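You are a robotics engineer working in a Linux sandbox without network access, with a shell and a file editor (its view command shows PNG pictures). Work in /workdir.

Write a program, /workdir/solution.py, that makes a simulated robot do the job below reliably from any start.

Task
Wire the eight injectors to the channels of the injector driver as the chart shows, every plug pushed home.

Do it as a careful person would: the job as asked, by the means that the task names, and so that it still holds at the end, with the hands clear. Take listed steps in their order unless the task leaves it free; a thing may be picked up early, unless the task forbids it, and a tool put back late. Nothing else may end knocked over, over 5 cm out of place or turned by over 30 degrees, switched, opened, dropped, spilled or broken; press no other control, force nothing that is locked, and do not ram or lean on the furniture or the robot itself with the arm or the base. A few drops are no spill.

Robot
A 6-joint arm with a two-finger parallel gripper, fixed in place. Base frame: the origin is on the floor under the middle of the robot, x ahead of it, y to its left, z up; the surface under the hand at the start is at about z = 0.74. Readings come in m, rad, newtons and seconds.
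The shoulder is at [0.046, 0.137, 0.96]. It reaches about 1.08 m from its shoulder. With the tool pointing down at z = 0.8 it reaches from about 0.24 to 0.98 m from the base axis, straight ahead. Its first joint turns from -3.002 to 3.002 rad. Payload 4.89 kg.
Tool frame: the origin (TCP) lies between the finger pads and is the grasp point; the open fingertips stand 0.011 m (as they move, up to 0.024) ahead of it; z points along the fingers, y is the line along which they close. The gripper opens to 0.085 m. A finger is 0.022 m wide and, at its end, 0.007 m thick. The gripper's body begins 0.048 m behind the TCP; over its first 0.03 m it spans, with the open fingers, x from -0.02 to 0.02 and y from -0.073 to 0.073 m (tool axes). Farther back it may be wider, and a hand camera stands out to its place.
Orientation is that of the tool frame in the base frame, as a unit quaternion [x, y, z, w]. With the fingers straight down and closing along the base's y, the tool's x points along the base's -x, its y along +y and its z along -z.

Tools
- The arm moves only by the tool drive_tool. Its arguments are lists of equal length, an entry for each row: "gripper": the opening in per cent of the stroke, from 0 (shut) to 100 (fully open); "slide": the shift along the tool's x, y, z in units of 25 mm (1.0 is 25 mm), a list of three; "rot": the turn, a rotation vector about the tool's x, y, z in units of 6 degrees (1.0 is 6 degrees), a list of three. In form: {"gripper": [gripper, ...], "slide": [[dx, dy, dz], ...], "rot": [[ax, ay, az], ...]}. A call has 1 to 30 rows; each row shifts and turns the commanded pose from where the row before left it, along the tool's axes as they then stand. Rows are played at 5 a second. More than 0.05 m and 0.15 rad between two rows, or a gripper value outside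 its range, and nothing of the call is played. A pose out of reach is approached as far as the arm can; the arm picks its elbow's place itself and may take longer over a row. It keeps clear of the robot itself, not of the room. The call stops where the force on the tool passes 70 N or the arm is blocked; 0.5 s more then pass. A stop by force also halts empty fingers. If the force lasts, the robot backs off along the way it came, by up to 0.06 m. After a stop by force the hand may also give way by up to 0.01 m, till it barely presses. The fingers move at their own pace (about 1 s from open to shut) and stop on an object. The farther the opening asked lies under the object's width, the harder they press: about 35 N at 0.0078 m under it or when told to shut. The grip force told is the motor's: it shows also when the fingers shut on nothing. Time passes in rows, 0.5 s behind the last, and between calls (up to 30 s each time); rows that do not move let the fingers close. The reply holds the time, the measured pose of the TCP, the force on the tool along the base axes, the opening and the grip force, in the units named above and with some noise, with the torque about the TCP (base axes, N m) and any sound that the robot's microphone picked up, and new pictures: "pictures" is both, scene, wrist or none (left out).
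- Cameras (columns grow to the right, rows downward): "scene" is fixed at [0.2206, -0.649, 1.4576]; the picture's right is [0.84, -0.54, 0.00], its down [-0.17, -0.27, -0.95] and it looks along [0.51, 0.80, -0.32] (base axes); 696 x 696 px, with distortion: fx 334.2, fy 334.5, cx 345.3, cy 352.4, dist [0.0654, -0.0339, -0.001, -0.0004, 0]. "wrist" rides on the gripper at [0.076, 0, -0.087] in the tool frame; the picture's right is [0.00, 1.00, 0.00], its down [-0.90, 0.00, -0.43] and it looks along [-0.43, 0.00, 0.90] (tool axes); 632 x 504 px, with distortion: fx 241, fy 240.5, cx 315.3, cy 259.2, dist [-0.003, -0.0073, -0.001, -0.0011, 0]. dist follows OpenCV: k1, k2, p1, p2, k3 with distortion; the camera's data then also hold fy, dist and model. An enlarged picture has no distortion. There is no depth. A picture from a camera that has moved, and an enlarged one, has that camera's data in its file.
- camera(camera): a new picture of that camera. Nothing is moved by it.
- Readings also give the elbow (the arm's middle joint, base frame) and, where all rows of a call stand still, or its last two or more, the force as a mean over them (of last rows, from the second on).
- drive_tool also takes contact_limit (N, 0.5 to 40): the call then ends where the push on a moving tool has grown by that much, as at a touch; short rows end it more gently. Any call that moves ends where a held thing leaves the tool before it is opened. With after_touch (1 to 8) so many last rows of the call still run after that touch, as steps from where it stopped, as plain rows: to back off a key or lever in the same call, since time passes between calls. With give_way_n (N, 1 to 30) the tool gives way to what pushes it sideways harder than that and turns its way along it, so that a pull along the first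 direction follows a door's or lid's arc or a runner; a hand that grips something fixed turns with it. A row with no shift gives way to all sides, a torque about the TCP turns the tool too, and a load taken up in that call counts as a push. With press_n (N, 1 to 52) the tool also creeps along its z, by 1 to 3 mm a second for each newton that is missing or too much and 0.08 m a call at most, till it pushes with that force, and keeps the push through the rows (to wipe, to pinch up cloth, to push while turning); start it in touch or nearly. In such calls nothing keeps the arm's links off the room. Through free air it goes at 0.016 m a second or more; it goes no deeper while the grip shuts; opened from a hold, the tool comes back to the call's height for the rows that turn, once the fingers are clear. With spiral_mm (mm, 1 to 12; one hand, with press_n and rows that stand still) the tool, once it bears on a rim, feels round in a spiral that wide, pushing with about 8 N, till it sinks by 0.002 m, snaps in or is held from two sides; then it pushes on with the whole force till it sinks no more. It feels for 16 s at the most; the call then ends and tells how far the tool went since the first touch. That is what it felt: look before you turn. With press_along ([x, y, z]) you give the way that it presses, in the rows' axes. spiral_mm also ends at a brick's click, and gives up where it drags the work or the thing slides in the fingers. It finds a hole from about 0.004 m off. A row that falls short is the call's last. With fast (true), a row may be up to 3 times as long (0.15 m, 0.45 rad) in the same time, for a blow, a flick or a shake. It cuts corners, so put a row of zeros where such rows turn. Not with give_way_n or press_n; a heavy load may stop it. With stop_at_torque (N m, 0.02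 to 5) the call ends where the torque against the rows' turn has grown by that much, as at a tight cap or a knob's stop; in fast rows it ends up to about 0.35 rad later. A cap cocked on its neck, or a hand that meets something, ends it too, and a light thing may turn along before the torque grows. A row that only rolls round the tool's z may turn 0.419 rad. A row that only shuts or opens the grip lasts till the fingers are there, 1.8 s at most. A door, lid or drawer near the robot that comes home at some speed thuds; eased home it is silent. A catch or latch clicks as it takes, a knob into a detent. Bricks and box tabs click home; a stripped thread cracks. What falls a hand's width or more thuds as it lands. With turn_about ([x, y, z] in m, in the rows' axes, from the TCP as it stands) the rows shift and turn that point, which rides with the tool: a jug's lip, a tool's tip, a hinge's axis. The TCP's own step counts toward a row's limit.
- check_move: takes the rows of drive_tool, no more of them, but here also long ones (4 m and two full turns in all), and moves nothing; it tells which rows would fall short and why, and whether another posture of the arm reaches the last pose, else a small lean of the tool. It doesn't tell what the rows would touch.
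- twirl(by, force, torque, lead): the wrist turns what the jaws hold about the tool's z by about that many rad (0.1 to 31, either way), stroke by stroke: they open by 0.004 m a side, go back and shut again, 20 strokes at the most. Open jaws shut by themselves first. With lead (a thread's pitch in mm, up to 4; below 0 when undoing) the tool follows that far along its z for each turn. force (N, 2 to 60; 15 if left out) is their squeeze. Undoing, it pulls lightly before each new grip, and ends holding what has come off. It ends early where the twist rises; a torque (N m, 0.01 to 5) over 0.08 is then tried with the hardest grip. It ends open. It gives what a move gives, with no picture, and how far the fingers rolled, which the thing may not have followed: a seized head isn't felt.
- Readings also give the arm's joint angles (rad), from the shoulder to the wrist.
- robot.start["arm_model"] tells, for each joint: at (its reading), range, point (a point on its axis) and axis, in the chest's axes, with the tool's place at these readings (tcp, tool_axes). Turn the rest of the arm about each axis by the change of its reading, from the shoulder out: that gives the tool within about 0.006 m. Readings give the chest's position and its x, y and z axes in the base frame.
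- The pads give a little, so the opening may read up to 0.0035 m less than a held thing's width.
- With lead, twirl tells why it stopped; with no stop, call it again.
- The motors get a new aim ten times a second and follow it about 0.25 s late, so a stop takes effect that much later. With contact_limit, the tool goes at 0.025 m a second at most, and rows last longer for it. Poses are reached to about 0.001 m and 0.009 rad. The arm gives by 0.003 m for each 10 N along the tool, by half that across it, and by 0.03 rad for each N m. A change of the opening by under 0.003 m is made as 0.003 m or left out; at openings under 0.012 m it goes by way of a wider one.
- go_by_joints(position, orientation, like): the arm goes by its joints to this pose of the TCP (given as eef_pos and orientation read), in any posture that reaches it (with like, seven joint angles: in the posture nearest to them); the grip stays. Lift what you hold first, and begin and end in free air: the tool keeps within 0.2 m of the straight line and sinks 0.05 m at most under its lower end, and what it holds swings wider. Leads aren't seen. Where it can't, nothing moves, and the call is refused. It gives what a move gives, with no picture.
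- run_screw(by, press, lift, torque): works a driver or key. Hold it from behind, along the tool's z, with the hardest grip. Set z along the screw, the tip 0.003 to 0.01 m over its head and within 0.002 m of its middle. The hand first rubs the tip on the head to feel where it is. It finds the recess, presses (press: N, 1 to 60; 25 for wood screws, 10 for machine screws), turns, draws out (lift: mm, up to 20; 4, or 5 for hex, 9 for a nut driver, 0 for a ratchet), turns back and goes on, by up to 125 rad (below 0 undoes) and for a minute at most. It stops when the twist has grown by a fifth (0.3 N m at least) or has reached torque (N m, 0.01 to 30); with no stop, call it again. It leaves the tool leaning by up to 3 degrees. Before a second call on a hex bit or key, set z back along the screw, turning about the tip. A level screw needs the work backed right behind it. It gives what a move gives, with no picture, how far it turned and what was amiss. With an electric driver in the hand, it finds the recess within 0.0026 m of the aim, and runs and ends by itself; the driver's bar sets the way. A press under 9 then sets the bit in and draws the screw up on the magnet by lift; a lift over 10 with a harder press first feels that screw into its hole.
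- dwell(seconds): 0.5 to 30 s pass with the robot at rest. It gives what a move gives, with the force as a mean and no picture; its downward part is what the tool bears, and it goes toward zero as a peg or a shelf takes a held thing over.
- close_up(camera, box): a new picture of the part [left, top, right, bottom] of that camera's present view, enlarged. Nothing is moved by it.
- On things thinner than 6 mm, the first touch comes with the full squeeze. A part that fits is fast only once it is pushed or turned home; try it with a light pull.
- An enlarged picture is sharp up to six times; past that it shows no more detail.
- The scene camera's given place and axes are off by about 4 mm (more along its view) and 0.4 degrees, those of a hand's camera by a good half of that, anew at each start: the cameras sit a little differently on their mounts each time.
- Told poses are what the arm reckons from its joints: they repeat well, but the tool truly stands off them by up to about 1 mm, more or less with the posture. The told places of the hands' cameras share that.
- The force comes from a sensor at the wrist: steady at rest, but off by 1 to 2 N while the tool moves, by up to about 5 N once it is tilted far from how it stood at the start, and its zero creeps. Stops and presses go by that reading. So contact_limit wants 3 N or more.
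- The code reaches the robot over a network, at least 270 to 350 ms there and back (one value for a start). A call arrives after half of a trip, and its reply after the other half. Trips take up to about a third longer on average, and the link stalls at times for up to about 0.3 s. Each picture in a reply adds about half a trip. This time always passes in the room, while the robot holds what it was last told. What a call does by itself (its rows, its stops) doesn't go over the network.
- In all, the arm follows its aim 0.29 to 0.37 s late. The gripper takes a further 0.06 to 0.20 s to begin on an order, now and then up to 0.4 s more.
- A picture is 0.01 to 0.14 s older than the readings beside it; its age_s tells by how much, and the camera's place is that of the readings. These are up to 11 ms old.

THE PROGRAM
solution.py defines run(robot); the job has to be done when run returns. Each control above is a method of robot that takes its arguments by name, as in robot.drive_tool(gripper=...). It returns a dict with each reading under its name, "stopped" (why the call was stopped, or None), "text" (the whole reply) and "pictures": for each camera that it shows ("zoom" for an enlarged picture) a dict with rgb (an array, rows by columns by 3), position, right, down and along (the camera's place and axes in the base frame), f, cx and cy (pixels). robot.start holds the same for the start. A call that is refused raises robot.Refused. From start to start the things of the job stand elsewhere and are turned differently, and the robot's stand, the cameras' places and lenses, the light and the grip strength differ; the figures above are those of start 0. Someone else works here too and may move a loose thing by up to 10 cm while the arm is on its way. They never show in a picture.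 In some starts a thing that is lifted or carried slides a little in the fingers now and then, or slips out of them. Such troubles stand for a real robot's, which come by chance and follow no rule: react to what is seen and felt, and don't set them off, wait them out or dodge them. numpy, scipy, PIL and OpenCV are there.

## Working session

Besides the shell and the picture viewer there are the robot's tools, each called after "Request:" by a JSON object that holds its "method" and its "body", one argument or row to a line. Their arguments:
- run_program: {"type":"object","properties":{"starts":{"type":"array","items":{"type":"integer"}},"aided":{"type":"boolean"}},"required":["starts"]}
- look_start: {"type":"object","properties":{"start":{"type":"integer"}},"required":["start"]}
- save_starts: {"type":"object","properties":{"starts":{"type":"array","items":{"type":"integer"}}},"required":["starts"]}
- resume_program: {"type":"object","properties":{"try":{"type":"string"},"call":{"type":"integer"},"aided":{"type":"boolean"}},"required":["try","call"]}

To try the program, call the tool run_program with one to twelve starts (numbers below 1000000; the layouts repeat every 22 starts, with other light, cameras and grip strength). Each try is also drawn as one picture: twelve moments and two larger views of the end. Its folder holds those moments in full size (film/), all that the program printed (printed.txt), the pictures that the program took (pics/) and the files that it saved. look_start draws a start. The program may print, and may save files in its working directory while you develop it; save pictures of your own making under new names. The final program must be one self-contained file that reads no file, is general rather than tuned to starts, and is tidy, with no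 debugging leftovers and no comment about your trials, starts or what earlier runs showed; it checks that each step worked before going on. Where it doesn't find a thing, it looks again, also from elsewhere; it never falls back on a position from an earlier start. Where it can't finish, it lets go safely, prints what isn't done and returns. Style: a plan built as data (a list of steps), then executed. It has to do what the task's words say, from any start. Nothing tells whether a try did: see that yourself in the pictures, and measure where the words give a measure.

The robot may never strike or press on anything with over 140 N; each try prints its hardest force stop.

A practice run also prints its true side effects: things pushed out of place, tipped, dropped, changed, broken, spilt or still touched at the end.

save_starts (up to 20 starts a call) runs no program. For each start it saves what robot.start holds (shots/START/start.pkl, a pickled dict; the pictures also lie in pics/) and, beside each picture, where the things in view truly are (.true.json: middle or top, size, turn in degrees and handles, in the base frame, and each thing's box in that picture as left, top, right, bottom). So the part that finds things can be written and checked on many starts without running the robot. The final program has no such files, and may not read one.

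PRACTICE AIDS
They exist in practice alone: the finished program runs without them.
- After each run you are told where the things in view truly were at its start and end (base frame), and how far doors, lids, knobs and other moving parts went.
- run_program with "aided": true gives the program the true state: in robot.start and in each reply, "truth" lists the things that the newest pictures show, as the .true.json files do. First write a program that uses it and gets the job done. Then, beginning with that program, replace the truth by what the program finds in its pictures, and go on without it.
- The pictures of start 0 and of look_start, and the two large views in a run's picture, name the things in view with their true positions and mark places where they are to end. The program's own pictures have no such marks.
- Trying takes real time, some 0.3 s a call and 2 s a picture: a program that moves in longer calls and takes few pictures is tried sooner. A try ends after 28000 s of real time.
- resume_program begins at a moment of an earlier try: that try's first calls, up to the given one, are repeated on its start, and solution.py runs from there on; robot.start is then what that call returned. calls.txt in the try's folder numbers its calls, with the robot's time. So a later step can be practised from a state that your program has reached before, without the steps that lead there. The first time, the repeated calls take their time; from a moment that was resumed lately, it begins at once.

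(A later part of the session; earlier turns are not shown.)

```bash
cd /workdir && cat src/30_rig* src/40_plugs*
```

```text
# --------------------------------------------------------------------------- the rig
# Its frame stands on the table under the middle of the driver's front: x into the sockets, y to
# the left (channel A, injector 1), z up.

TABLE_Z = 0.74
CHANNELS = "ABCDEFGH"
SOCKET_Y = (3.5 - np.arange(8)) * 0.046
SOCKET_XZ = {"pin": (0.0, 0.030), "flat": (0.090, 0.146)}
DRIVER_TOP = 0.064
RIG_BOXES = (((0.0, -0.188, 0.0), (0.06, 0.188, DRIVER_TOP)), ((0.004, -0.211, 0.0), (0.15, 0.211, 0.009)),
             ((0.09, -0.195, 0.0), (0.155, 0.195, 0.10)), ((0.09, -0.178, 0.10), (0.16, 0.178, 0.175)))
GREY = np.ones(3) / np.sqrt(3)
REDDER = np.array([0.0, -1.0, -1.0]) / np.sqrt(2)


def socket_place(kind, index):
    x, z = SOCKET_XZ[kind]
    return np.array([x, SOCKET_Y[index], z])


def spot_driver(view):
    """A rough frame of the rig from the driver's pale top and blue label, and how well they match."""
    step = 0.004
    axis = span(0.9, step)
    plane = Frame([*view.eye[:2], TABLE_Z + DRIVER_TOP], np.eye(3))
    tone, seen = view.flat(plane, axis, axis)
    cues = np.dstack([tone.mean(2), tone[..., 2] - tone[..., 0], seen]).astype(np.float32)
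    zones = {"top": grid([0.006, 0.03], np.linspace(-0.18, 0.18, 12)),
             "ends": grid([0.045], [-0.175, -0.15, -0.125, 0.125, 0.15, 0.175]),
             "label": grid([0.045], np.linspace(-0.1, 0.1, 10)),
             "rail": grid([0.11, 0.13], np.linspace(-0.18, 0.18, 8)),
             "table": np.vstack([grid([-0.05], np.linspace(-0.12, 0.12, 6)), grid([0.01, 0.03], [-0.22, 0.22])])}

    def match(poses):
        cos, sin = np.cos(poses[:, 2:]), np.sin(poses[:, 2:])
        light, blue, share = {}, {}, 1.0
        for name, (x, y) in ((name, zone.T) for name, zone in zones.items()):
            places = np.stack([poses[:, 1:2] + sin * x + cos * y, poses[:, :1] + cos * x - sin * y], -1)
            light[name], blue[name], inside = sample(cues, (places - axis[0]) / step).T
            share = share * inside.mean(0)
        pale, tint = light["top"].mean(0), blue["top"].mean(0)
        tests = [1 - np.abs(light["top"] - pale) / 0.5, 1 - np.abs(blue["top"] - tint) / 0.3,
                 1 - np.abs(light["ends"] - pale) / 0.5, (blue["label"] - tint) / 0.4,
                 (pale - light["rail"]) / 0.8, (blue["rail"] - tint + 0.2) / 0.6, (tint - blue["table"]) / 0.3]
        return share * np.prod([np.clip(test, 0, 1).mean(0) for test in tests], 0) ** 0.5

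    bluer = np.where(seen, cues[..., 1] - cv2.blur(cues[..., 1], (15, 15)), 0)[::2, ::2]
    labels = axis[2 * np.column_stack(np.unravel_index(np.argsort(-bluer, None)[:700], bluer.shape))]
    headings = np.radians(np.arange(0, 360, 5))
    poses = np.column_stack([np.repeat(labels, len(headings), 0), np.tile(headings, len(labels))])
    poses[:, :2] -= 0.045 * np.column_stack([np.cos(poses[:, 2]), np.sin(poses[:, 2])])
    nearby = grid(span(0.012, 0.003), span(0.012, 0.003), np.radians(span(4, 1)))
    poses = (poses[np.argsort(-match(poses))[:12], None] + nearby).reshape(-1, 3)
    scores = match(poses)
    x, y, heading = poses[scores.argmax()]
    return Frame(plane.to_base([x, y, -DRIVER_TOP]), attitude(heading)), float(scores.max())


def socket_outline(kind):
    """The edges of a socket's mark about its middle, and how the colour changes across them, inwards."""
    if kind == "pin":
        edges = [(arc(np.zeros(3), [0, r, 0], [0, 0, r], np.radians(np.arange(0, 360, 10))), change)
                 for r, change in ((0.0087, REDDER), (0.0055, -REDDER))]
    else:
        edges = [(along_line([[0, w, -h], [0, w, h], [0, -w, h], [0, -w, -h], [0, w, -h]], MM), change)
                 for w, h, change in ((0.0071, 0.00465, GREY), (0.0058, 0.00315, -GREY))]
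    return stacked([(points, directions, np.tile(change, (len(points), 1))) for (points, directions), change in edges])


def fit_rig(view, rough):
    """The rig's frame from the eight red rings, and the share of their edges found."""
    points, directions, change = socket_outline("pin")
    points, directions, change = stacked([(points + socket_place("pin", k), directions, change) for k in range(8)])

    def frame(values):
        return Frame(rough.to_base(values[:3]), attitude(rough.heading + values[3]))

    def model(values):
        rig = frame(values)
        return rig.to_base(points), directions @ rig.axes.T, change

    values, found = fit_edges(view, model, np.zeros(4), [0.01, 0.01, 0.002, 0.06], (25, 20, 15, 10, 6, 4, 2, 1.5))
    return frame(values * [1, 1, 0, 1]), found


def fit_socket(view, socket, kind, hand, gap):
    """A socket's frame as it shows between the fingers, and the share of its edges found."""
    points, directions, change = socket_outline(kind)
    points, directions = socket.to_base(points), directions @ socket.axes.T
    shown = np.abs(hand.from_base(points)[:, 1]) < gap / 2
    shift, found = fit_edges(view, lambda shift: (points[shown] + shift, directions[shown], change[shown]),
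                             np.zeros(3), [0.0015] * 3, (20, 12, 6, 3, 2), floor=0.012)
    return shifted(socket, shift), found


# --------------------------------------------------------------------------- the chart
# Its frame lies in the middle of its lower edge: x up its face, y to the left, z out of its face.

CHART_SIZE, CHART_LEAN = (0.302, 0.424), np.radians(60)
CHART_Y = 0.1145 - 0.0426 * np.arange(8)
LETTER_ROW, NUMBER_ROW, STUB = 0.1355, 0.228, 0.0235


def find_chart(view, rig):
    """The chart's frame from its rows of red squares and black discs, and how well they match."""
    zones = {"red": grid(LETTER_ROW + np.array([-0.013, 0.013]), np.r_[CHART_Y - 0.014, CHART_Y + 0.014], [0]),
             "black": grid([NUMBER_ROW], np.r_[CHART_Y - 0.0135, CHART_Y + 0.0135], [0]),
             "pale": np.vstack([grid([0.06, LETTER_ROW + 0.023], CHART_Y, [0]),
                                grid([LETTER_ROW, NUMBER_ROW], np.r_[CHART_Y + 0.0213, CHART_Y[-1] - 0.023], [0])])}
    poses = grid(np.arange(0.16, 0.42, 0.008), span(0.22, 0.006), np.radians(span(30, 5)))
    for keep, step in ((20, 0.003), (3, 0.001), (1, 0.0005), (1, 0)):
        origins, axes = rig.to_base(poses * [1, 1, 0]), attitude(rig.heading + poses[:, 2], CHART_LEAN)
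        red, black, pale = (sample(view.tone, view.project(origins[:, None] + zone @ axes.transpose(0, 2, 1)))
                            for zone in zones.values())
        paper = pale.mean(1, keepdims=True)
        red, black, pale = red - paper, black - paper, pale - paper
        tests = [(red[..., 0] - red[..., 1]) / 0.8, -black[..., 0] / 0.9, 1 + pale[..., 1] / 0.7]
        scores = np.prod([np.clip(test, 0, 1).mean(1) for test in tests], 0)
        best = np.argsort(-scores)[:keep]
        poses = (poses[best, None] + step * grid(span(2, 1), span(2, 1), span(12, 6))).reshape(-1, 3)
    return Frame(origins[best[0]], axes[best[0]]), float(scores[best[0]])


def read_chart(view, chart):
    """The injector that each channel's line leads to, or None if the lines are not clear."""
    step = MM / 2
    rows, columns = np.arange(LETTER_ROW + 0.015, NUMBER_ROW - 0.015, step), span(0.2, step)
    green = view.flat(chart, rows, columns)[0][..., 1]
    ink = ndimage.maximum_filter(ndimage.grey_closing(green, 15) - green, 3) > 0.25
    parts = np.linspace(0.05, 0.95, 60)
    x = LETTER_ROW + STUB + parts * (NUMBER_ROW - LETTER_ROW - 2 * STUB)
    y = CHART_Y[:, None, None] * (1 - parts) + CHART_Y[None, :, None] * parts
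    readings = []
    for up, left in grid(span(0.003, step), span(0.003, step)):
        drawn = ink[np.rint((x + up - rows[0]) / step).astype(int),
                    np.rint((y + left - columns[0]) / step).astype(int)].mean(2)
        channels, injectors = optimize.linear_sum_assignment(-drawn)
        readings.append((drawn[channels, injectors].min(), injectors.tolist()))
    clearness, injectors = max(readings)
    return injectors if clearness > 0.85 else None


# --------------------------------------------------------------------------- plugs
# A plug's frame lies in the middle of its shoulder, with x along the contact.

LEADS = {"red": (0.85, 0.13, 0.11), "blue": (0.13, 0.32, 0.78), "yellow": (0.97, 0.80, 0.10),
         "green": (0.13, 0.62, 0.22), "white": (0.92, 0.92, 0.90), "orange": (0.92, 0.42, 0.08),
         "purple": (0.52, 0.22, 0.70), "black": (0.13, 0.13, 0.14)}
MATERIALS = {"wood": (0.62, 0.50, 0.37), "brass": (0.85, 0.68, 0.28), "steel": (0.66, 0.66, 0.68), **LEADS}
BODY_LENGTH, BOOT_LENGTH, CORD_LENGTH = 0.030, 0.010, 0.34


@dataclass(frozen=True)
class Shape:
    kind: str
    width: float
    height: float
    taper: float
    contact: tuple
    metal: str


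PIN = Shape("pin", 0.013, 0.013, 0.0005, (0.016, 0.004, 0.004), "brass")
FLAT = Shape("flat", 0.017, 0.013, 0.0, (0.010, 0.011, 0.006), "steel")
FLAT_ON_EDGE = Shape("flat", 0.013, 0.017, 0.0, (0.010, 0.006, 0.011), "steel")
SHAPES = {"pin": PIN, "flat": FLAT}


@dataclass
class Plug:
    colour: str
    shape: Shape
    frame: Frame
    score: float

    @property
    def name(self):
        return f"{self.colour} {self.shape.kind} plug"

    @property
    def middle(self):
        return self.frame.to_base([-BODY_LENGTH / 2, 0, 0])


class Palette:
    """Tells how much a pixel is like each material, given the tone of the bare table."""

    LOW, STEP, COUNT = np.log(12.0), 0.05, 64

    def __init__(self, wood_tone):
        light = (np.exp(wood_tone) - 12) / MATERIALS["wood"]
        levels = self.LOW + self.STEP * (np.arange(self.COUNT, dtype=np.float32) + 0.5)
        metric = (np.eye(3) - np.outer(GREY, GREY)) / 0.09 + np.outer(GREY, GREY) / 0.25
        cells = (grid(levels, levels, levels) @ metric).astype(np.float32)
        likeness = {}
        for name, albedo in MATERIALS.items():
            darkest = {"wood": 0.5, "white": 0.6, "steel": 0.45}.get(name, 0.4)
            shine = {"wood": 0.012, "brass": 0.012, "black": 0.05}.get(name, 0.14)
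            shade, gloss = grid(np.geomspace(darkest, 1.35, 7), shine * np.linspace(0, 1, 5) ** 2).T[..., None]
            gloss = gloss * np.minimum(shade, 1) ** 3
            colours = np.minimum(light * shade * (np.power(albedo, 2.2) + gloss) ** (1 / 2.2), 255)
            looks = (np.log(colours + 12) @ metric).astype(np.float32)
            cost = (np.sum(looks ** 2, 1) - 2 * cells @ looks.T).min(1) + np.sum(cells ** 2, 1)
            likeness[name] = np.exp(-cost / 2)
        self.tables = {name: value / (value + 0.02 + (name != "wood") * likeness["wood"])
                       for name, value in likeness.items()}

    def paint(self, view):
        """A map of the view for each material."""
        r, g, b = np.moveaxis(np.clip((view.tone - self.LOW) / self.STEP, 0, self.COUNT - 1).astype(int), -1, 0)
        cells = (r * self.COUNT + g) * self.COUNT + b
        return {name: table[cells] for name, table in self.tables.items()}


def plug_zones(shape):
    """Where a picture of the plug should show what, in its frame."""
    side, top, (length, wide, thick) = shape.width / 2, shape.height / 2, shape.contact
    rim = np.vstack([grid(np.linspace(-0.027, -0.003, 5), [-side - 0.002, side + 0.002]),
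                     grid([-0.031, 0.001], [-side + 0.002, side - 0.002])])
    return {"body": grid(np.linspace(-0.028, -0.002, 6), [-side + 0.0018, 0, side - 0.0018], [top]),
            "rim above": np.column_stack([rim, np.full(len(rim), top - MM)]),
            "rim below": np.column_stack([rim, np.full(len(rim), -top + MM)]),
            "contact": grid(length - np.array([0.002, 0.0035, 0.005]), [-wide / 4, wide / 4], [thick / 2]),
            "beside": grid([length * 0.7], [-wide / 2 - 0.0025, wide / 2 + 0.0025], [0.002]),
            "beyond": grid([length + 0.003, length + 0.007], [0], [0]),
            "boot": grid([-0.039, -0.037, -0.035], [0], [0.003]),
            "cord": grid([-0.049, -0.046, -0.043], [0], [0]),
            "around": grid([-0.04, -0.015, 0.01], [-0.02, 0.02], [-top])}


def likeness(view, maps, colour, shape, origins, axes):
    """For each of these frames, how well the picture shows such a plug there (0 to 1)."""
    zones = plug_zones(shape)

    def seen(zone, material):
        return sample(maps[material], view.project(origins[:, None] + zones[zone] @ axes.transpose(0, 2, 1)))

    rim = 1 - np.minimum(seen("rim above", colour), seen("rim below", colour)).mean(1)
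    trim = (0.3 * seen("contact", shape.metal).mean(1) + 0.1 * (1 - seen("beside", "steel").mean(1))
            + 0.15 * (1 - seen("beyond", colour).mean(1)) + 0.2 * seen("boot", "black").mean(1)
            + 0.25 * seen("cord", colour).mean(1))
    table = np.minimum(2.5 * seen("around", "wood").mean(1), 1)
    return seen("body", colour).mean(1) ** 2 * rim ** 2 * (0.1 + 0.9 * trim) * (0.4 + 0.6 * table)


def blobs(view, paint, centre, radius):
    """Places on the table near centre where the paint lies as thick as a plug's body, the thickest first."""
    step = 0.0015
    axis = span(radius, step)
    plane = Frame([*centre[:2], TABLE_Z + 0.011], np.eye(3))
    paint, seen = view.flat(plane, axis, axis, paint)
    mass = cv2.GaussianBlur(paint * seen, (0, 0), 0.005 / step) - cv2.GaussianBlur(paint, (0, 0), 0.016 / step)
    rows, columns = np.nonzero((mass > 0.2) & (mass == ndimage.maximum_filter(mass, 11)))
    order = np.argsort(-mass[rows, columns])
    return plane.to_base(np.column_stack([axis[rows], axis[columns], 0 * rows]))[order]


def fit_lying_plug(view, maps, colour, place):
    """The plug lying on the table near that place which best explains the picture."""
    fits = []
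    for shape in (PIN, FLAT, FLAT_ON_EDGE):
        poses = np.array([[*place[:2], 0.0]])
        for reach, sway, turn, keep in ((span(0.009, 0.003), span(0.002, 0.002), span(180, 10), 6),
                                        (span(0.002, 0.001), span(0.002, 0.001), span(6, 3), 1),
                                        (span(0.001, 0.0005), span(0.001, 0.0005), span(3, 1), 1)):
            moves = grid(reach, sway, np.radians(turn))
            headings = (poses[:, 2:] + moves[:, 2]).ravel()
            axes = attitude(headings)
            shifts = np.einsum("nij,nj->ni", axes[:, :, :2], np.tile(moves[:, :2], (len(poses), 1)))
            middles = np.repeat(poses * [1, 1, 0], len(moves), 0) + shifts + (TABLE_Z + shape.height / 2) * UP
            origins = middles + BODY_LENGTH / 2 * axes[:, :, 0]
            scores = likeness(view, maps, colour, shape, origins, axes)
            best = np.argsort(-scores)[:keep]
            poses = np.column_stack([middles[best, :2], headings[best]])
        fits.append(Plug(colour, shape, Frame(origins[best[0]], axes[best[0]]), float(scores[best[0]])))
    return max(fits, key=lambda plug: plug.score * (0.85 if plug.shape is FLAT_ON_EDGE else 1))


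def plug_outline(shape):
    """The edges of a plug that show from behind and above, a (points, directions) pair for each."""
    side, top, (length, wide, thick) = shape.width / 2 - shape.taper, shape.height / 2 - shape.taper, shape.contact
    rear, end, across, bottom = -BODY_LENGTH, -BODY_LENGTH - BOOT_LENGTH, side - 0.002, 0.0004 - top
    lines = [[[-0.0005, -across, top - 0.0005], [-0.0005, across, top - 0.0005]],
             [[rear, -across, top], [rear, across, top]],
             [[length, -wide / 4, thick / 2 - 0.0005], [length, wide / 4, thick / 2 - 0.0005]]]
    for s in (1, -1):
        lines += [[[rear + 0.0005, s * 0.0042, bottom], [rear + 0.0005, s * (side - MM), bottom]],
                  [[length - 0.005, s * wide / 2, thick / 2], [length - 0.002, s * wide / 2, thick / 2]],
                  [[rear - 0.002, s * 0.0038, 0], [end + MM, s * 0.0029, 0]],
                  [[-0.007, s * side, top - MM], [-0.002, s * side, top - MM]],
                  [[rear + MM, s * side, 0.002 - top], [rear + MM, s * side, 0]]]
    return [along_line(line, 0.4 * MM) for line in lines] + [
        arc([end - 0.0003, 0, 0], [0, 0.002, 0], [0, 0, 0.002], np.linspace(0.5, 2.64, 10))]


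def fit_held_plug(view, hand, held, shape):
    """The plug's frame in the hand as the picture shows it, and the share of its edges found."""
    edges = plug_outline(shape)
    points, directions = stacked(edges)
    weights = np.concatenate([np.full(len(edge), len(edge) ** -0.5) for edge, _ in edges])
    plug = Frame(hand.to_base(held.origin), hand.axes @ held.axes)
    pivot = np.array([-BODY_LENGTH / 2, 0, 0])
    sight = unit((pivot - plug.from_base(view.eye)) * [1, 0, 1])
    _, normals = view.normals(plug.to_base(points), directions @ plug.axes.T)
    slopes = [cv2.GaussianBlur(np.gradient(view.tone, axis=axis), (0, 0), 1.5) for axis in (1, 0)]

    across, deep, pitch = grid(span(0.008, 0.0003), span(0.006, 0.002), np.radians(span(18, 1.5))).T
    shifts = np.outer(across, np.cross(sight, [0, 1, 0])) + np.outer(deep, sight)
    pixels = view.project(plug.to_base((points - pivot) @ attitude(0, pitch).transpose(0, 2, 1) + (pivot + shifts)[:, None]))
    strength = np.linalg.norm(sum(sample(slope, pixels) * normals[:, k, None] for k, slope in enumerate(slopes)), axis=-1)
    scores = strength / (strength + 0.04) @ weights / weights.sum()
    best = np.argmax(scores - 0.01 * np.hypot(np.linalg.norm(shifts, axis=1) / 0.002, pitch / 0.07))

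    def frame(values):
        axes = attitude(*values[3:])
        return Frame(plug.to_base(pivot + values[:3] - axes @ pivot), plug.axes @ axes)

    def model(values):
        return frame(values).to_base(points), directions @ frame(values).axes.T, np.zeros_like(points)

    values, found = fit_edges(view, model, [*shifts[best], 0, pitch[best], 0],
                              [0.0015, 0.0004, 0.0015, 0.02, 0.04, 0.04], (5, 3, 2, 1.5, 1.5), floor=0.012)
    return Frame(hand.from_base(frame(values).origin), hand.axes.T @ frame(values).axes), found


def cheapest_way(cost, first, last):
    """The rows and columns of the cheapest way between two cells of a map."""
    cells = np.arange(cost.size).reshape(cost.shape)
    links = [(cells[:-1], cells[1:], 1.0), (cells[:, :-1], cells[:, 1:], 1.0),
             (cells[:-1, :-1], cells[1:, 1:], np.sqrt(2)), (cells[:-1, 1:], cells[1:, :-1], np.sqrt(2))]
    a, b, length = (np.concatenate([np.broadcast_to(link[k], link[0].shape).ravel() for link in links])
                    for k in range(3))
    graph = sparse.coo_matrix(((cost.flat[a] + cost.flat[b]) * length, (a, b)), (cost.size, cost.size))
    _, onward = dijkstra(graph, directed=False, indices=cells[last], return_predecessors=True)
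    way = [cells[first]]
    while way[-1] != cells[last]:
        way.append(onward[way[-1]])
    return np.unravel_index(way, cost.shape)


def trace_lead(view, maps, pin, flat):
    """Follows the cord between two plugs. Gives how far it runs from each before another lead lies
    over it, and whether it touches another lead at all."""
    step = 0.0012
    axis = span(0.26, step)
    ends = np.array([plug.frame.to_base([-BODY_LENGTH - BOOT_LENGTH - 0.005, 0, 0]) for plug in (pin, flat)])
    plane = Frame([*ends.mean(0)[:2], TABLE_Z + 0.004], np.eye(3))
    paints = {colour: view.flat(plane, axis, axis, maps[colour])[0] for colour in LEADS}
    tone, seen = view.flat(plane, axis, axis)
    light = tone.max(2)
    dark = np.clip((cv2.morphologyEx(light, cv2.MORPH_CLOSE, np.ones((9, 9))) - light - 0.35) / 0.2, 0, 1)
    coloured = np.max([paint for colour, paint in paints.items() if colour not in ("black", "white")], 0)
    paints["black"] = np.maximum(paints["black"], dark) * (1 - coloured)
    own = paints.pop(pin.colour)
    other = np.max(list(paints.values()), 0)
    cells = np.clip(np.rint((plane.from_base(ends)[:, :2] - axis[0]) / step), 0, len(axis) - 1).astype(int)
    way = cheapest_way(1 / np.where(seen, 0.008 + own + 0.04 * other, 0.02), *map(tuple, cells))
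    run = np.r_[0, np.cumsum(np.hypot(*np.diff(way)))] * step
    covered = ndimage.binary_opening((own[way] < 0.3) & (other[way] > 0.5), [1, 1]) & (np.minimum(run, run[-1] - run) > 0.003)
    beside = ndimage.maximum_filter(ndimage.grey_opening(other * (1 - own), 2), 7)[way]
    touches = covered.any() or (beside[8:-8] > 0.6).any() or abs(run[-1] - CORD_LENGTH) > 0.06
    if not covered.any():
        return {"pin": np.inf, "flat": np.inf}, touches
    return {"pin": run[covered][0], "flat": run[-1] - run[covered][-1]}, touches
```

```bash
cd /workdir && grep -n "p12[0-9] " runs/016_start10/trace.txt | cut -c1-190 | head -60; cat dev/sh.py
```

```text
335: 586.8 c335 p120   saw green pin plug  [241, 141, 6] -50 0.87
336: 586.8 c336 p121   trace green [inf inf] touches
337: 586.8 c336 p121  chose green pin plug hoist [-110.  251.    0.]
338: 592.6 c337 p121    mv pick [234, 150, 89] -50 F [0.5, 0.5, 0.5] w 50.0 
339: 592.6 c338 p122   saw green pin plug  [241, 141, 6] -51 0.91
340: 594.6 c339 p122    mv grip [235, 147, 54] -51 F [0.6, 0.1, 0.4] w 22.0 
341: 596.7 c340 p122    mv grip [237, 145, 30] -51 F [0.5, 0.1, 0.6] w 22.0 
342: 598.5 c341 p122    mv grip [237, 145, 30] -51 F [0.7, -0.2, 0.7] w 13.3 
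343: 604.3 c342 p122    mv hoist_to [237, 145, 530] -52 F [1.5, -0.8, 0.5] w 12.9 
344: 608.8 c343 p122    mv hoist_to [-110, 251, 434] 0 F [0.3, -0.2, -0.1] w 12.9 
345: 613.8 c344 p122    mv hoist_to [-112, 250, 60] 0 F [0.4, -0.6, 0.5] w 12.9 
346: 616.0 c345 p122    mv bring_before [-48, 160, 54] 0 F [0.4, 0.0, 0.0] w 12.9 
347: 616.0 c346 p123   socket pin [-0.2 -0.  -0.5] 0.94
348: 616.0 c346 p123   held pin [ 18.2  -0.  -25.4] tip [ 0.3 -0.2 -0.1] [-0.2  0.9  0.7] 0.92
349: 618.8 c347 p123    adv -19.0 [-19.    0.1   0.1] [ 0.7 -0.3  0.4] 12.9
350: 620.8 c348 p123    adv -11.0 [-12.   -0.3   0.2] [-3.4 -0.7  1.1] 12.9
351: 623.2 c349 p123    adv 7.0 [-0.6 -0.2  0.5] [-20.6  -1.9   6.2] 12.9 heard: snap
352: 625.1 c350 p123    adv 0.4 [-0.6 -0.1  0.4] [-5.  -1.2  1.6] 12.9
353: 627.1 c351 p123    mv let_go [-22, 161, 53] 0 F [0.3, -0.3, 0.6] w 22.0 
354: 628.5 c352 p123    mv let_go [-27, 162, 103] 0 F [1.0, -0.4, -0.1] w 22.0 
355: 628.5 c352 p123 STEP plug_injector A
356: 631.2 c353 p123    mv view_from [-25, 168, 164] 2 F [4.7, 0.0, -15.1] w 68.9 stopped in row 5: the force on the tool passed its limit at 114 N (the readings are from after the stop); th
357: 631.2 c353 p123 SETBACK the arm stopped: stopped in row 5: the force on the tool passed its limit at 114 N (the readings are from after the stop); the commanded pose is now the measured
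358: 631.2 c354 p124 STEP plug_injector A
359: 634.0 c355 p124    mv view_from [-28, 176, 168] 3 F [2.8, -0.1, -15.0] w 73.1 stopped in row 3: the force on the tool passed its limit at 95 N (the readings are from after the stop); th
360: 634.0 c355 p124 SETBACK the arm stopped: stopped in row 3: the force on the tool passed its limit at 95 N (the readings are from after the stop); the commanded pose is now the measured 
361: 634.0 c356 p125 STEP plug_injector A
362: 636.9 c357 p125    mv view_from [-29, 186, 173] 3 F [1.6, -0.1, -15.3] w 79.1 stopped in row 3: the force on the tool passed its limit at 85 N (the readings are from after the stop); th
363: 636.9 c357 p125 SETBACK the arm stopped: stopped in row 3: the force on the tool passed its limit at 85 N (the readings are from after the stop); the commanded pose is now the measured 
364: 636.9 c358 p126 STEP plug_injector A
365: 639.7 c359 p126    mv view_from [-33, 198, 178] 4 F [0.3, -1.0, -14.9] w 80.5 stopped in row 3: the force on the tool passed its limit at 120 N (the readings are from after the stop); t
366: 639.7 c359 p126 SETBACK the arm stopped: stopped in row 3: the force on the tool passed its limit at 120 N (the readings are from after the stop); the commanded pose is now the measured
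374: 642.0 c361 p127    mv view_from [-34, 183, 191] 4 F [-1.5, -0.9, -3.4] w 76.6 heard: pop stopped in row 4: the force on the tool passed its limit at 120 N (the readings are from after t
from util import *
# usage: sh.py cols scale run:idx,idx run:idx ...
idx=[]
for a in sys.argv[3:]:
    n,l=a.split(':'); r=runs(n.replace('_','_start'))[0]; idx+=[(r,int(i)) for i in l.split(',')]
ims=[]
for r,i in idx:
    im=r.view(r.log[i]).rgb.copy()
    if im.shape[:2]!=(504,632): im=np.pad(cv2.resize(im,(504,504),interpolation=cv2.INTER_AREA),((0,0),(0,128),(0,0)))
    cv2.putText(im,f"{r.name[9:]} #{r.log[i]['i']}",(5,24),0,.8,(0,255,0),2); ims.append(im)
mont(ims,'/workdir/pics/a.png',int(sys.argv[1]),float(sys.argv[2]))
```

```bash
cd /workdir && python3 dev/sh.py 2 1 016_10:123,124,127,128 && echo ok
```

```text
Traceback (most recent call last):
  File "/workdir/dev/sh.py", line 8, in <module>
    im=r.view(r.log[i]).rgb.copy()
              ~~~~~^^^
IndexError: list index out of range
```

```bash
cd /workdir && python3 dev/sh.py 2 1 016_10:123,124,126,127 && echo ok; ls runs/016_start10/ runs/016_start10/pics | tail -8
```

```text
ok
401_zoom.json
401_zoom.png
403_zoom.json
403_zoom.png
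405_zoom.json
405_zoom.png
407_zoom.json
407_zoom.png
```

View /workdir/pics/a.png

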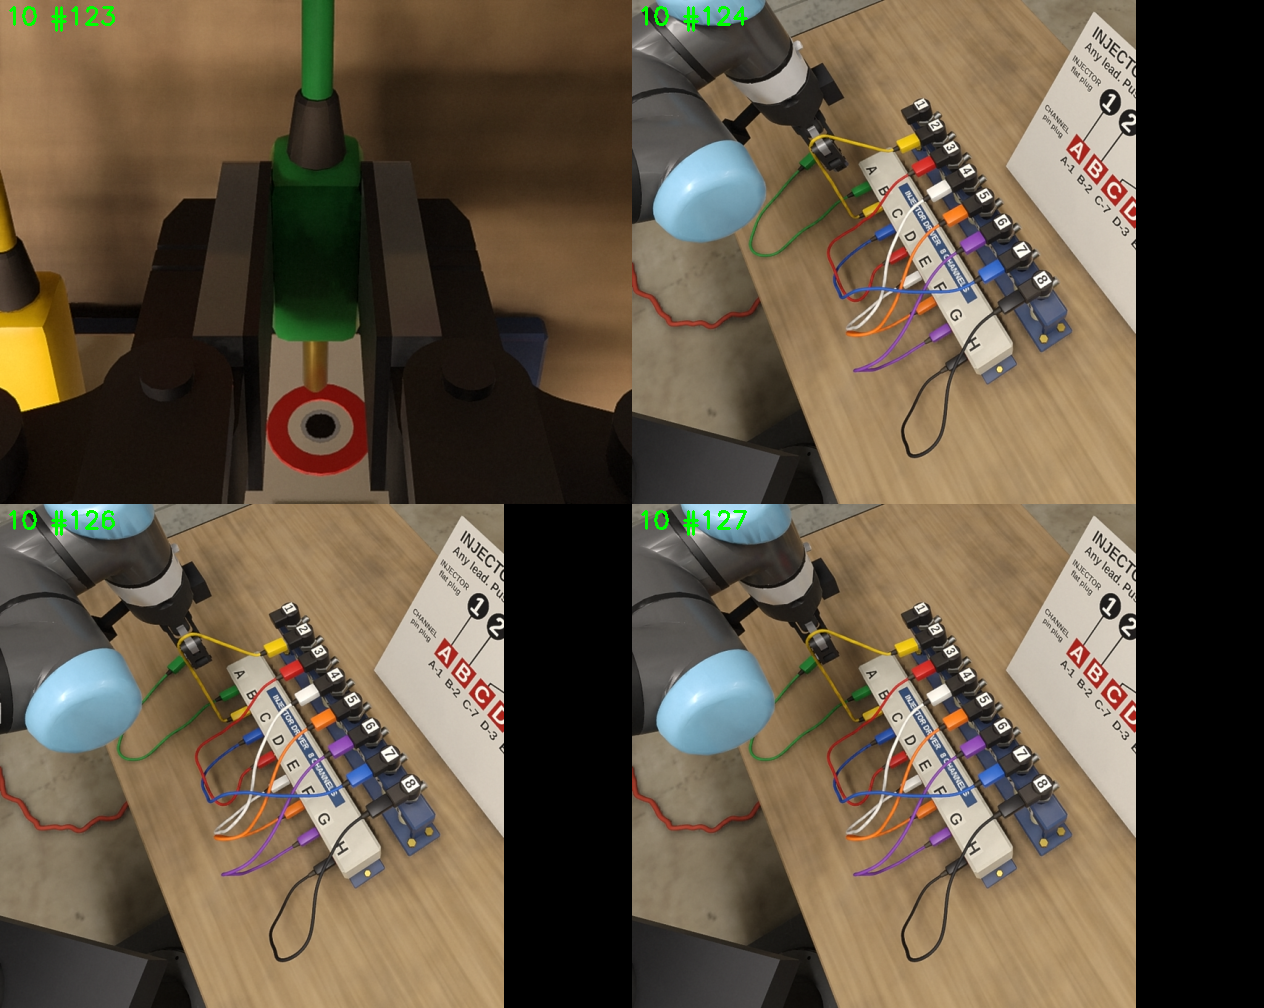

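```bash
cd /workdir && grep -nE "p(7[3-6]|11[5-8]|12[89]|13[0-3]) " runs/016_start13/trace.txt | cut -c1-170 | head -90
```

```text
166: 302.1 c175 p73   saw purple pin plug  [48, -291, 6] 121 0.88
167: 302.1 c176 p74   trace purple [inf inf] apart
168: 302.1 c176 p74  chose purple pin plug hoist [-130. -275.    0.]
169: 309.6 c177 p74    mv pick [54, -301, 89] 121 F [0.6, 0.4, 0.6] w 49.9 
170: 309.6 c178 p75   saw purple pin plug  [47, -291, 6] 121 0.84
171: 311.5 c179 p75    mv grip [51, -298, 54] 121 F [0.7, -0.0, 0.5] w 22.1 
172: 313.5 c180 p75    mv grip [50, -295, 29] 121 F [0.9, -0.1, 0.3] w 22.1 
173: 315.3 c181 p75    mv grip [50, -295, 30] 121 F [0.8, -0.2, 0.4] w 13.1 
174: 321.1 c182 p75    mv hoist_to [49, -297, 530] 117 F [-0.4, 0.4, -0.5] w 12.9 
175: 322.9 c183 p75    mv hoist_to [-5, -294, 515] 122 F [0.9, -1.5, -0.9] w 12.9 
176: 322.9 c183 p75 SETBACK the arm fell short
177: 328.7 c185 p76    mv lay_down [52, -298, 59] 121 F [1.0, 0.3, 0.1] w 12.9 
178: 330.9 c186 p76    mv lay_down [50, -295, 31] 121 F [1.6, -0.5, 0.8] w 12.9 
179: 332.5 c187 p76    mv let_go [50, -295, 31] 121 F [1.4, -0.6, 0.8] w 22.1 
180: 333.9 c188 p76    mv let_go [53, -300, 81] 121 F [1.1, 0.1, 0.1] w 22.1 
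181: 333.9 c188 p76 STEP plug_channel G
260: 482.9 c275 p115   saw black pin plug  [-7, -153, 6] 0 0.5
261: 488.1 c276 p115    mv pick [-140, -306, 89] -46 F [0.3, -0.0, 0.2] w 50.4 
262: 488.1 c277 p116   saw black flat plug  [-134, -313, 6] -47 0.88
263: 490.0 c278 p116    mv grip [-138, -308, 54] -47 F [0.1, -0.4, -0.6] w 26.5 
264: 492.0 c279 p116    mv grip [-137, -310, 30] -47 F [-0.4, -0.1, 0.0] w 26.5 
265: 493.8 c280 p116    mv grip [-137, -310, 29] -47 F [-0.3, -0.1, -0.1] w 16.8 
266: 498.0 c281 p116    mv bring_before [48, -161, 170] 0 F [0.2, -0.4, -0.3] w 17.3 
267: 498.0 c282 p117   socket flat [-0.5 -0.1  0.1] 0.55
268: 498.0 c282 p117   held flat [ 17.6  -0.  -25. ] tip [ 1.6  0.2 -3.6] [-0.   8.5  0.2] 0.85
269: 500.8 c283 p117    adv -13.0 [-13.   -0.3   0.6] [ 0.5 -0.2 -0.2] 17.3
270: 502.8 c284 p117    adv -5.0 [-8.  -0.8  1.1] [-9.9  1.6  1.8] 17.3
271: 505.1 c285 p117    adv 7.0 [-3.8 -1.  -1.2] [-32.9   3.1   1.5] 16.8
272: 506.7 c286 p117    adv 10.2 [-2.  -1.  -2.2] [-37.3   3.4  -0. ] 16.8
273: 508.2 c287 p117    adv 13.4 [ 2.3 -1.  -3.8] [-36.    2.6  -3.9] 16.8
274: 509.8 c288 p117    adv 16.6 [ 7.4 -0.3 -5.4] [-27.9   2.   -6.4] 16.8
275: 509.8 c288 p117 SETBACK the black flat plug did not click
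276: 514.4 c290 p118    mv lay_down [-140, -307, 64] -47 F [0.4, -0.4, -0.4] w 17.3 
277: 516.7 c291 p118    mv lay_down [-138, -309, 31] -47 F [0.2, -0.2, 0.0] w 17.3 
278: 518.5 c292 p118    mv let_go [-138, -309, 31] -47 F [0.1, -0.0, 0.0] w 26.0 
279: 519.9 c293 p118    mv let_go [-142, -305, 81] -47 F [0.6, -0.0, -0.6] w 26.0 
280: 519.9 c293 p118 STEP plug_injector H
301: 553.3 c316 p128   trace blue [inf inf] apart
302: 553.3 c316 p128  chose blue pin plug draw [-110.  159.    0.]
303: 559.4 c317 p128    mv pick [-27, 263, 89] -65 F [0.6, 0.1, -0.2] w 49.9 
304: 559.4 c318 p129   saw blue pin plug  [-22, 254, 6] -64 0.88
305: 561.5 c319 p129    mv grip [-26, 261, 54] -64 F [0.2, -0.1, -0.2] w 22.1 
306: 563.5 c320 p129    mv grip [-25, 258, 29] -64 F [0.5, 0.4, 0.3] w 22.1 
307: 565.3 c321 p129    mv grip [-25, 258, 29] -64 F [0.3, 0.4, 0.0] w 12.9 
308: 568.7 c322 p129    mv draw_to [-78, 69, 60] 0 F [1.0, 0.1, 0.1] w 13.1 
309: 570.3 c323 p129    mv bring_before [-49, 70, 53] 0 F [0.1, 0.4, -0.2] w 13.1 
310: 570.3 c324 p130   socket pin [-0.2  0.1 -0.2] 1.0
311: 570.3 c324 p130   held pin [ 17.8   0.  -24.7] tip [ 1.2 -0.3 -0.1] [-0.6  1.1 -0.5] 0.86
312: 572.9 c325 p130    adv -19.0 [-19.1   0.1   0.1] [ 0.4  0.2 -0.1] 12.9
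313: 574.9 c326 p130    adv -11.0 [-11.7  -0.2   0.2] [-2.9 -1.2  0.1] 12.9
314: 577.3 c327 p130    adv 7.0 [-0.3 -0.   0.4] [-21.6  -1.6   4.7] 12.9 heard: snap
315: 579.1 c328 p130    adv 0.7 [-0.3 -0.1  0.2] [-3.6 -2.1  0.4] 12.9
316: 581.1 c329 p130    mv let_go [-22, 69, 52] 0 F [0.5, -0.2, 0.4] w 22.1 
317: 582.5 c330 p130    mv let_go [-28, 69, 101] 0 F [0.1, 0.1, -0.4] w 22.1 
318: 582.5 c330 p130 STEP plug_injector C
319: 584.3 c331 p130    mv view_from [-32, 90, 183] 2 F [0.4, 1.6, 1.4] w 68.8 heard: pop stopped in row 5: the force on the tool passed its limit at 102 N (the readings 
320: 584.3 c331 p130 SETBACK the arm stopped: stopped in row 5: the force on the tool passed its limit at 102 N (the readings are from after the stop); the commanded pose
321: 584.3 c332 p131 STEP plug_injector C
322: 586.8 c333 p131 SETBACK the arm fell short
323: 586.8 c334 p132 STEP plug_injector C
```

```bash
cd /workdir && python3 dev/sh.py 2 1 016_13:117,118,130,131 && echo ok
```

```text
ok
```

View /workdir/pics/a.png

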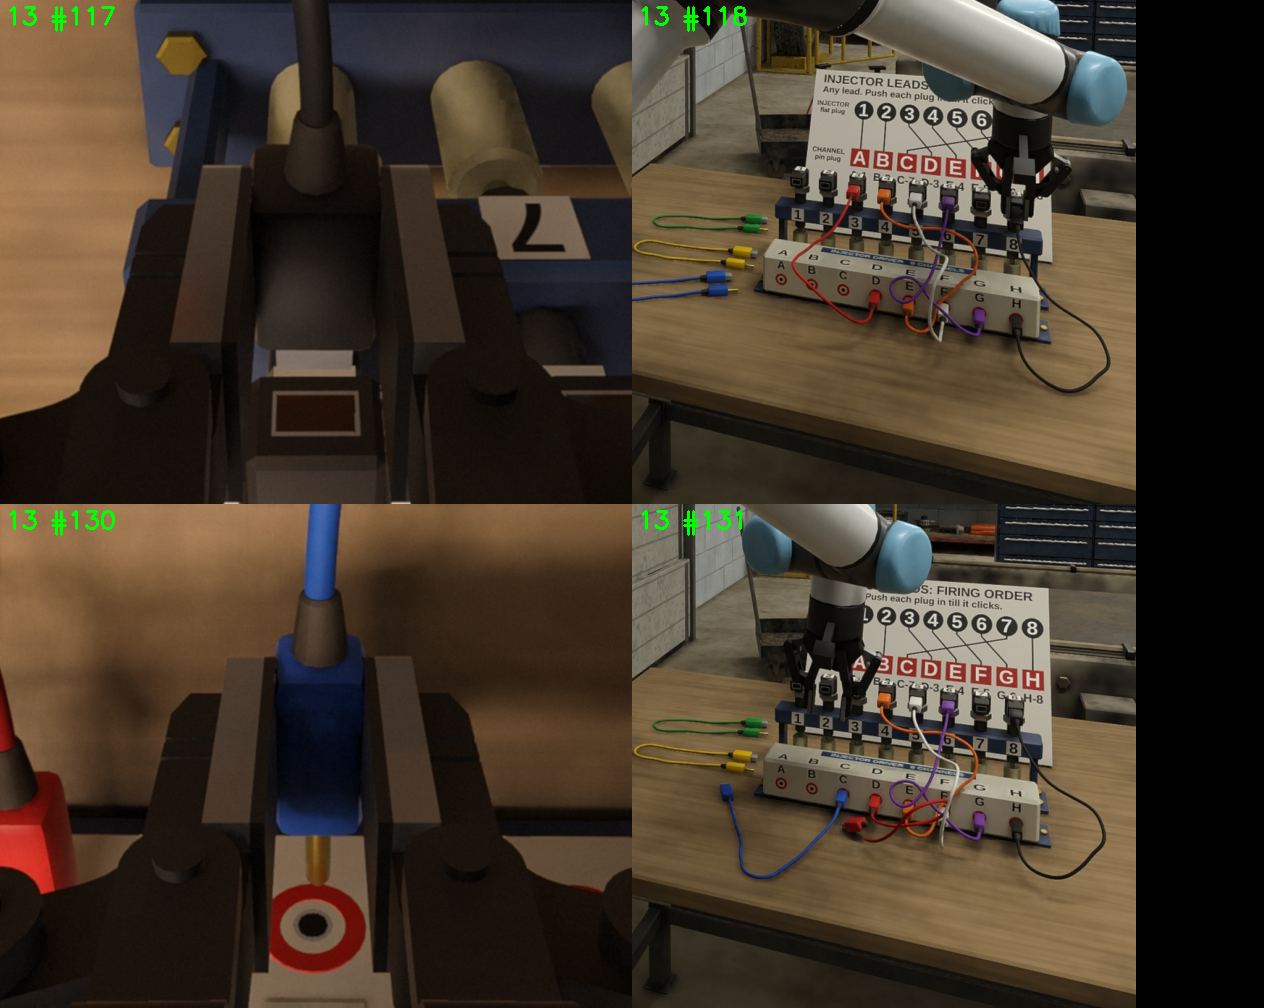

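```bash
cd /workdir
python3 - <<'E'
import re,glob
for f in sorted(glob.glob('runs/016_*/trace.txt')):
    print(f); cur=None
    for l in open(f):
        if ' held ' in l and 'tip' in l:
            if cur: print(cur)
            m=re.search(r'held (\w+) .*tip \[(.*?)\] \[(.*?)\] ([\d.]+)',l); t=[float(x) for x in m.group(2).split()]; a=[float(x) for x in m.group(3).split()]
            cur=f"{m.group(1):4} tip {t[0]:4.1f} {t[2]:4.1f} p{a[1]:5.1f} {m.group(4):4} |"
        elif ' adv ' in l:
            m=re.search(r'adv ([-\d.]+) \[(.*?)\] \[(.*?)\]',l); d=float(m.group(2).split()[0]); F=-float(m.group(3).split()[0])
            if float(m.group(1))>-12: cur+=f" {d:.1f}/{F:.0f}"+('*' if 'snap' in l else '')
        elif 'TEXT' in l: cur+=' SP'
    print(cur)
E
grep -l "left the tool" runs/*/trace.txt runs/*/printed.txt 2>/dev/null; grep -h "left the tool" runs/*/trace.txt runs/*/printed.txt 2>/dev/null | cut -c1-200
```

```text
runs/016_start0/trace.txt
pin  tip -0.8  0.2 p  1.4 0.94 | -12.5/4 -0.7/26* -0.8/4
flat tip  1.2 -0.1 p -0.1 0.91 | -6.5/6 1.4/19* 1.4/6
pin  tip -0.2  1.3 p  1.6 0.92 | -17.5/22 SP -2.3/24 -0.2/23* -0.2/-3
flat tip -0.1  0.2 p  0.1 0.9  | -8.9/14 SP 0.7/16* 0.7/-2
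pin  tip  0.1  1.1 p  1.4 0.92 | -12.1/5 -1.0/26* -1.1/5
flat tip  1.0 -0.0 p  0.1 0.91 | -6.6/7 1.0/18* 1.0/5
pin  tip  0.6  1.0 p  1.3 0.92 | -11.4/4 -0.9/26* -0.9/6
flat tip  0.3  0.3 p  0.1 0.86 | -7.4/6 0.2/22* 0.3/4
pin  tip  0.9  0.9 p  1.4 0.9  | -11.8/4 -0.4/21* -0.4/3
flat tip  3.3 -1.0 p -1.3 0.92 | -6.0/3 -0.9/25 1.4/26 3.2/31* 3.3/3
pin  tip -0.2  0.5 p  1.2 0.97 | -11.8/4 -0.4/25* -0.4/8
flat tip  1.1  0.0 p  0.1 0.91 | -7.3/8 0.5/20* 0.5/4
pin  tip -0.6  1.1 p  1.7 0.91 | -12.7/6 -3.2/31 1.6/27* 1.6/3
flat tip  0.0  0.3 p  0.2 0.89 | -7.2/7 1.1/20* 1.2/5
runs/016_start10/trace.txt
pin  tip  0.1  0.1 p  1.4 0.88 | -11.9/4 -2.7/28 3.4/24* 3.6/4
flat tip  0.2 -0.4 p  0.1 0.91 | -7.2/6 0.3/20* 0.4/4
pin  tip -3.0  0.6 p  4.6 0.81 | -18.4/20 SP -6.6/30 -3.1/30 3.9/18 3.9/26
pin  tip -0.3 -1.9 p  6.9 0.89 | -11.6/1 -0.6/22* -0.6/4
flat tip  0.0 -0.4 p  0.1 0.88 | -9.5/15 SP 0.6/13* 0.5/-4
pin  tip -0.1  0.2 p  0.7 0.93 | -11.2/2 0.1/20* 0.1/5
flat tip -0.1 -0.4 p  0.2 0.82 | -6.9/4 0.9/17* 0.9/3
pin  tip -0.3  0.1 p  1.5 0.87 | -12.2/3 -2.9/28 2.1/23* 2.6/2
flat tip  0.8 -0.5 p -0.0 0.91 | -7.2/5 0.8/20* 0.9/4
pin  tip  0.3 -0.1 p  1.2 0.88 | -11.3/2 -0.1/22* -0.2/6
flat tip  0.6 -0.1 p  0.1 0.92 | -6.0/6 0.8/21* 0.8/6
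pin  tip  1.1  0.1 p  1.4 0.86 | -11.8/2 -0.6/23* -0.7/4
flat tip  1.3 -0.2 p  0.1 0.95 | -6.8/6 1.0/18* 1.1/3
pin  tip -0.5  0.1 p  1.3 0.89 | -12.5/4 -1.0/22* -1.1/5
flat tip  0.5 -0.7 p  0.2 0.8  | -7.4/5 0.7/17* 0.8/3
pin  tip  0.3 -0.1 p  0.9 0.92 | -12.0/3 -0.6/21* -0.6/5
runs/016_start13/trace.txt
pin  tip  0.2 -0.3 p  1.3 0.9  | -12.4/3 -0.4/22* -0.5/3
flat tip  1.1 -1.1 p  0.2 0.9  | -6.5/4 0.9/19* 0.9/3
pin  tip -0.5 -0.2 p  1.4 0.88 | -16.3/17 SP -0.9/18* -0.4/-4
flat tip  0.1 -0.6 p  0.0 0.87 | -6.7/5 0.8/17* 0.8/4
pin  tip  1.0 -0.1 p  1.0 0.82 | -11.1/1 0.3/19* 0.3/4
flat tip  0.3 -0.8 p  2.0 0.85 | -6.5/6 0.4/20* 0.3/5
pin  tip  0.6  0.0 p  1.1 0.85 | -11.9/3 -0.4/22* -0.5/6
flat tip  0.5 -1.9 p  2.1 0.92 | -6.3/4 1.0/20* 1.1/5
pin  tip  1.1 -0.1 p  1.3 0.89 | -11.8/2 -0.3/23* -0.3/6
flat tip  1.6 -3.6 p  8.5 0.85 | -8.0/10 -3.8/33 -2.0/37 2.3/36 7.4/28
flat tip  0.0 -1.7 p  5.6 0.86 | -7.3/6 0.4/17* 0.4/3
pin  tip  1.2 -0.1 p  1.1 0.86 | -11.7/3 -0.3/22* -0.3/4
flat tip  0.3 -1.3 p -0.1 0.85 | -6.3/5 1.1/18* 1.2/5
pin  tip  0.3 -0.1 p  1.2 0.87 | -11.5/2 0.0/23* -0.1/6
flat tip  1.8 -2.4 p -0.9 0.81 | -7.5/6 -4.1/33 -0.6/33 2.9/31 6.2/29
flat tip  1.1 -0.9 p -0.0 0.88 | -6.3/6 0.6/22* 0.8/6
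pin  tip  0.6 -0.9 p  1.3 0.88 | -12.2/3 0.1/21* -0.1/4
runs/016_start4/trace.txt
pin  tip  0.8  0.4 p  1.3 0.79 | -11.4/3 0.7/21* 1.0/5
flat tip  0.4 -0.4 p  0.5 0.92 | -7.2/7 0.8/20* 0.8/4
pin  tip  0.1 -0.5 p  1.6 0.88 | -16.4/16 SP -0.2/16* -0.3/-2
flat tip  1.2 -0.3 p -0.0 0.96 | -9.1/14 SP 0.4/15* 0.9/-6
pin  tip  0.8 -0.1 p  1.6 0.89 | -11.8/4 0.8/23* 1.0/3
flat tip  1.5 -0.5 p  0.6 0.89 | -6.1/5 1.1/22* 1.0/6
pin  tip  0.6 -0.2 p  1.5 0.9  | -11.8/5 -0.2/24* -0.2/6
flat tip  0.5 -0.7 p  0.2 0.84 | -6.6/7 0.6/20* 0.7/4
runs/014_start0/printed.txt
SETBACK the arm stopped: stopped in row 7: the held thing left the tool; the commanded pose is now the measured one pic 16 call 40
```

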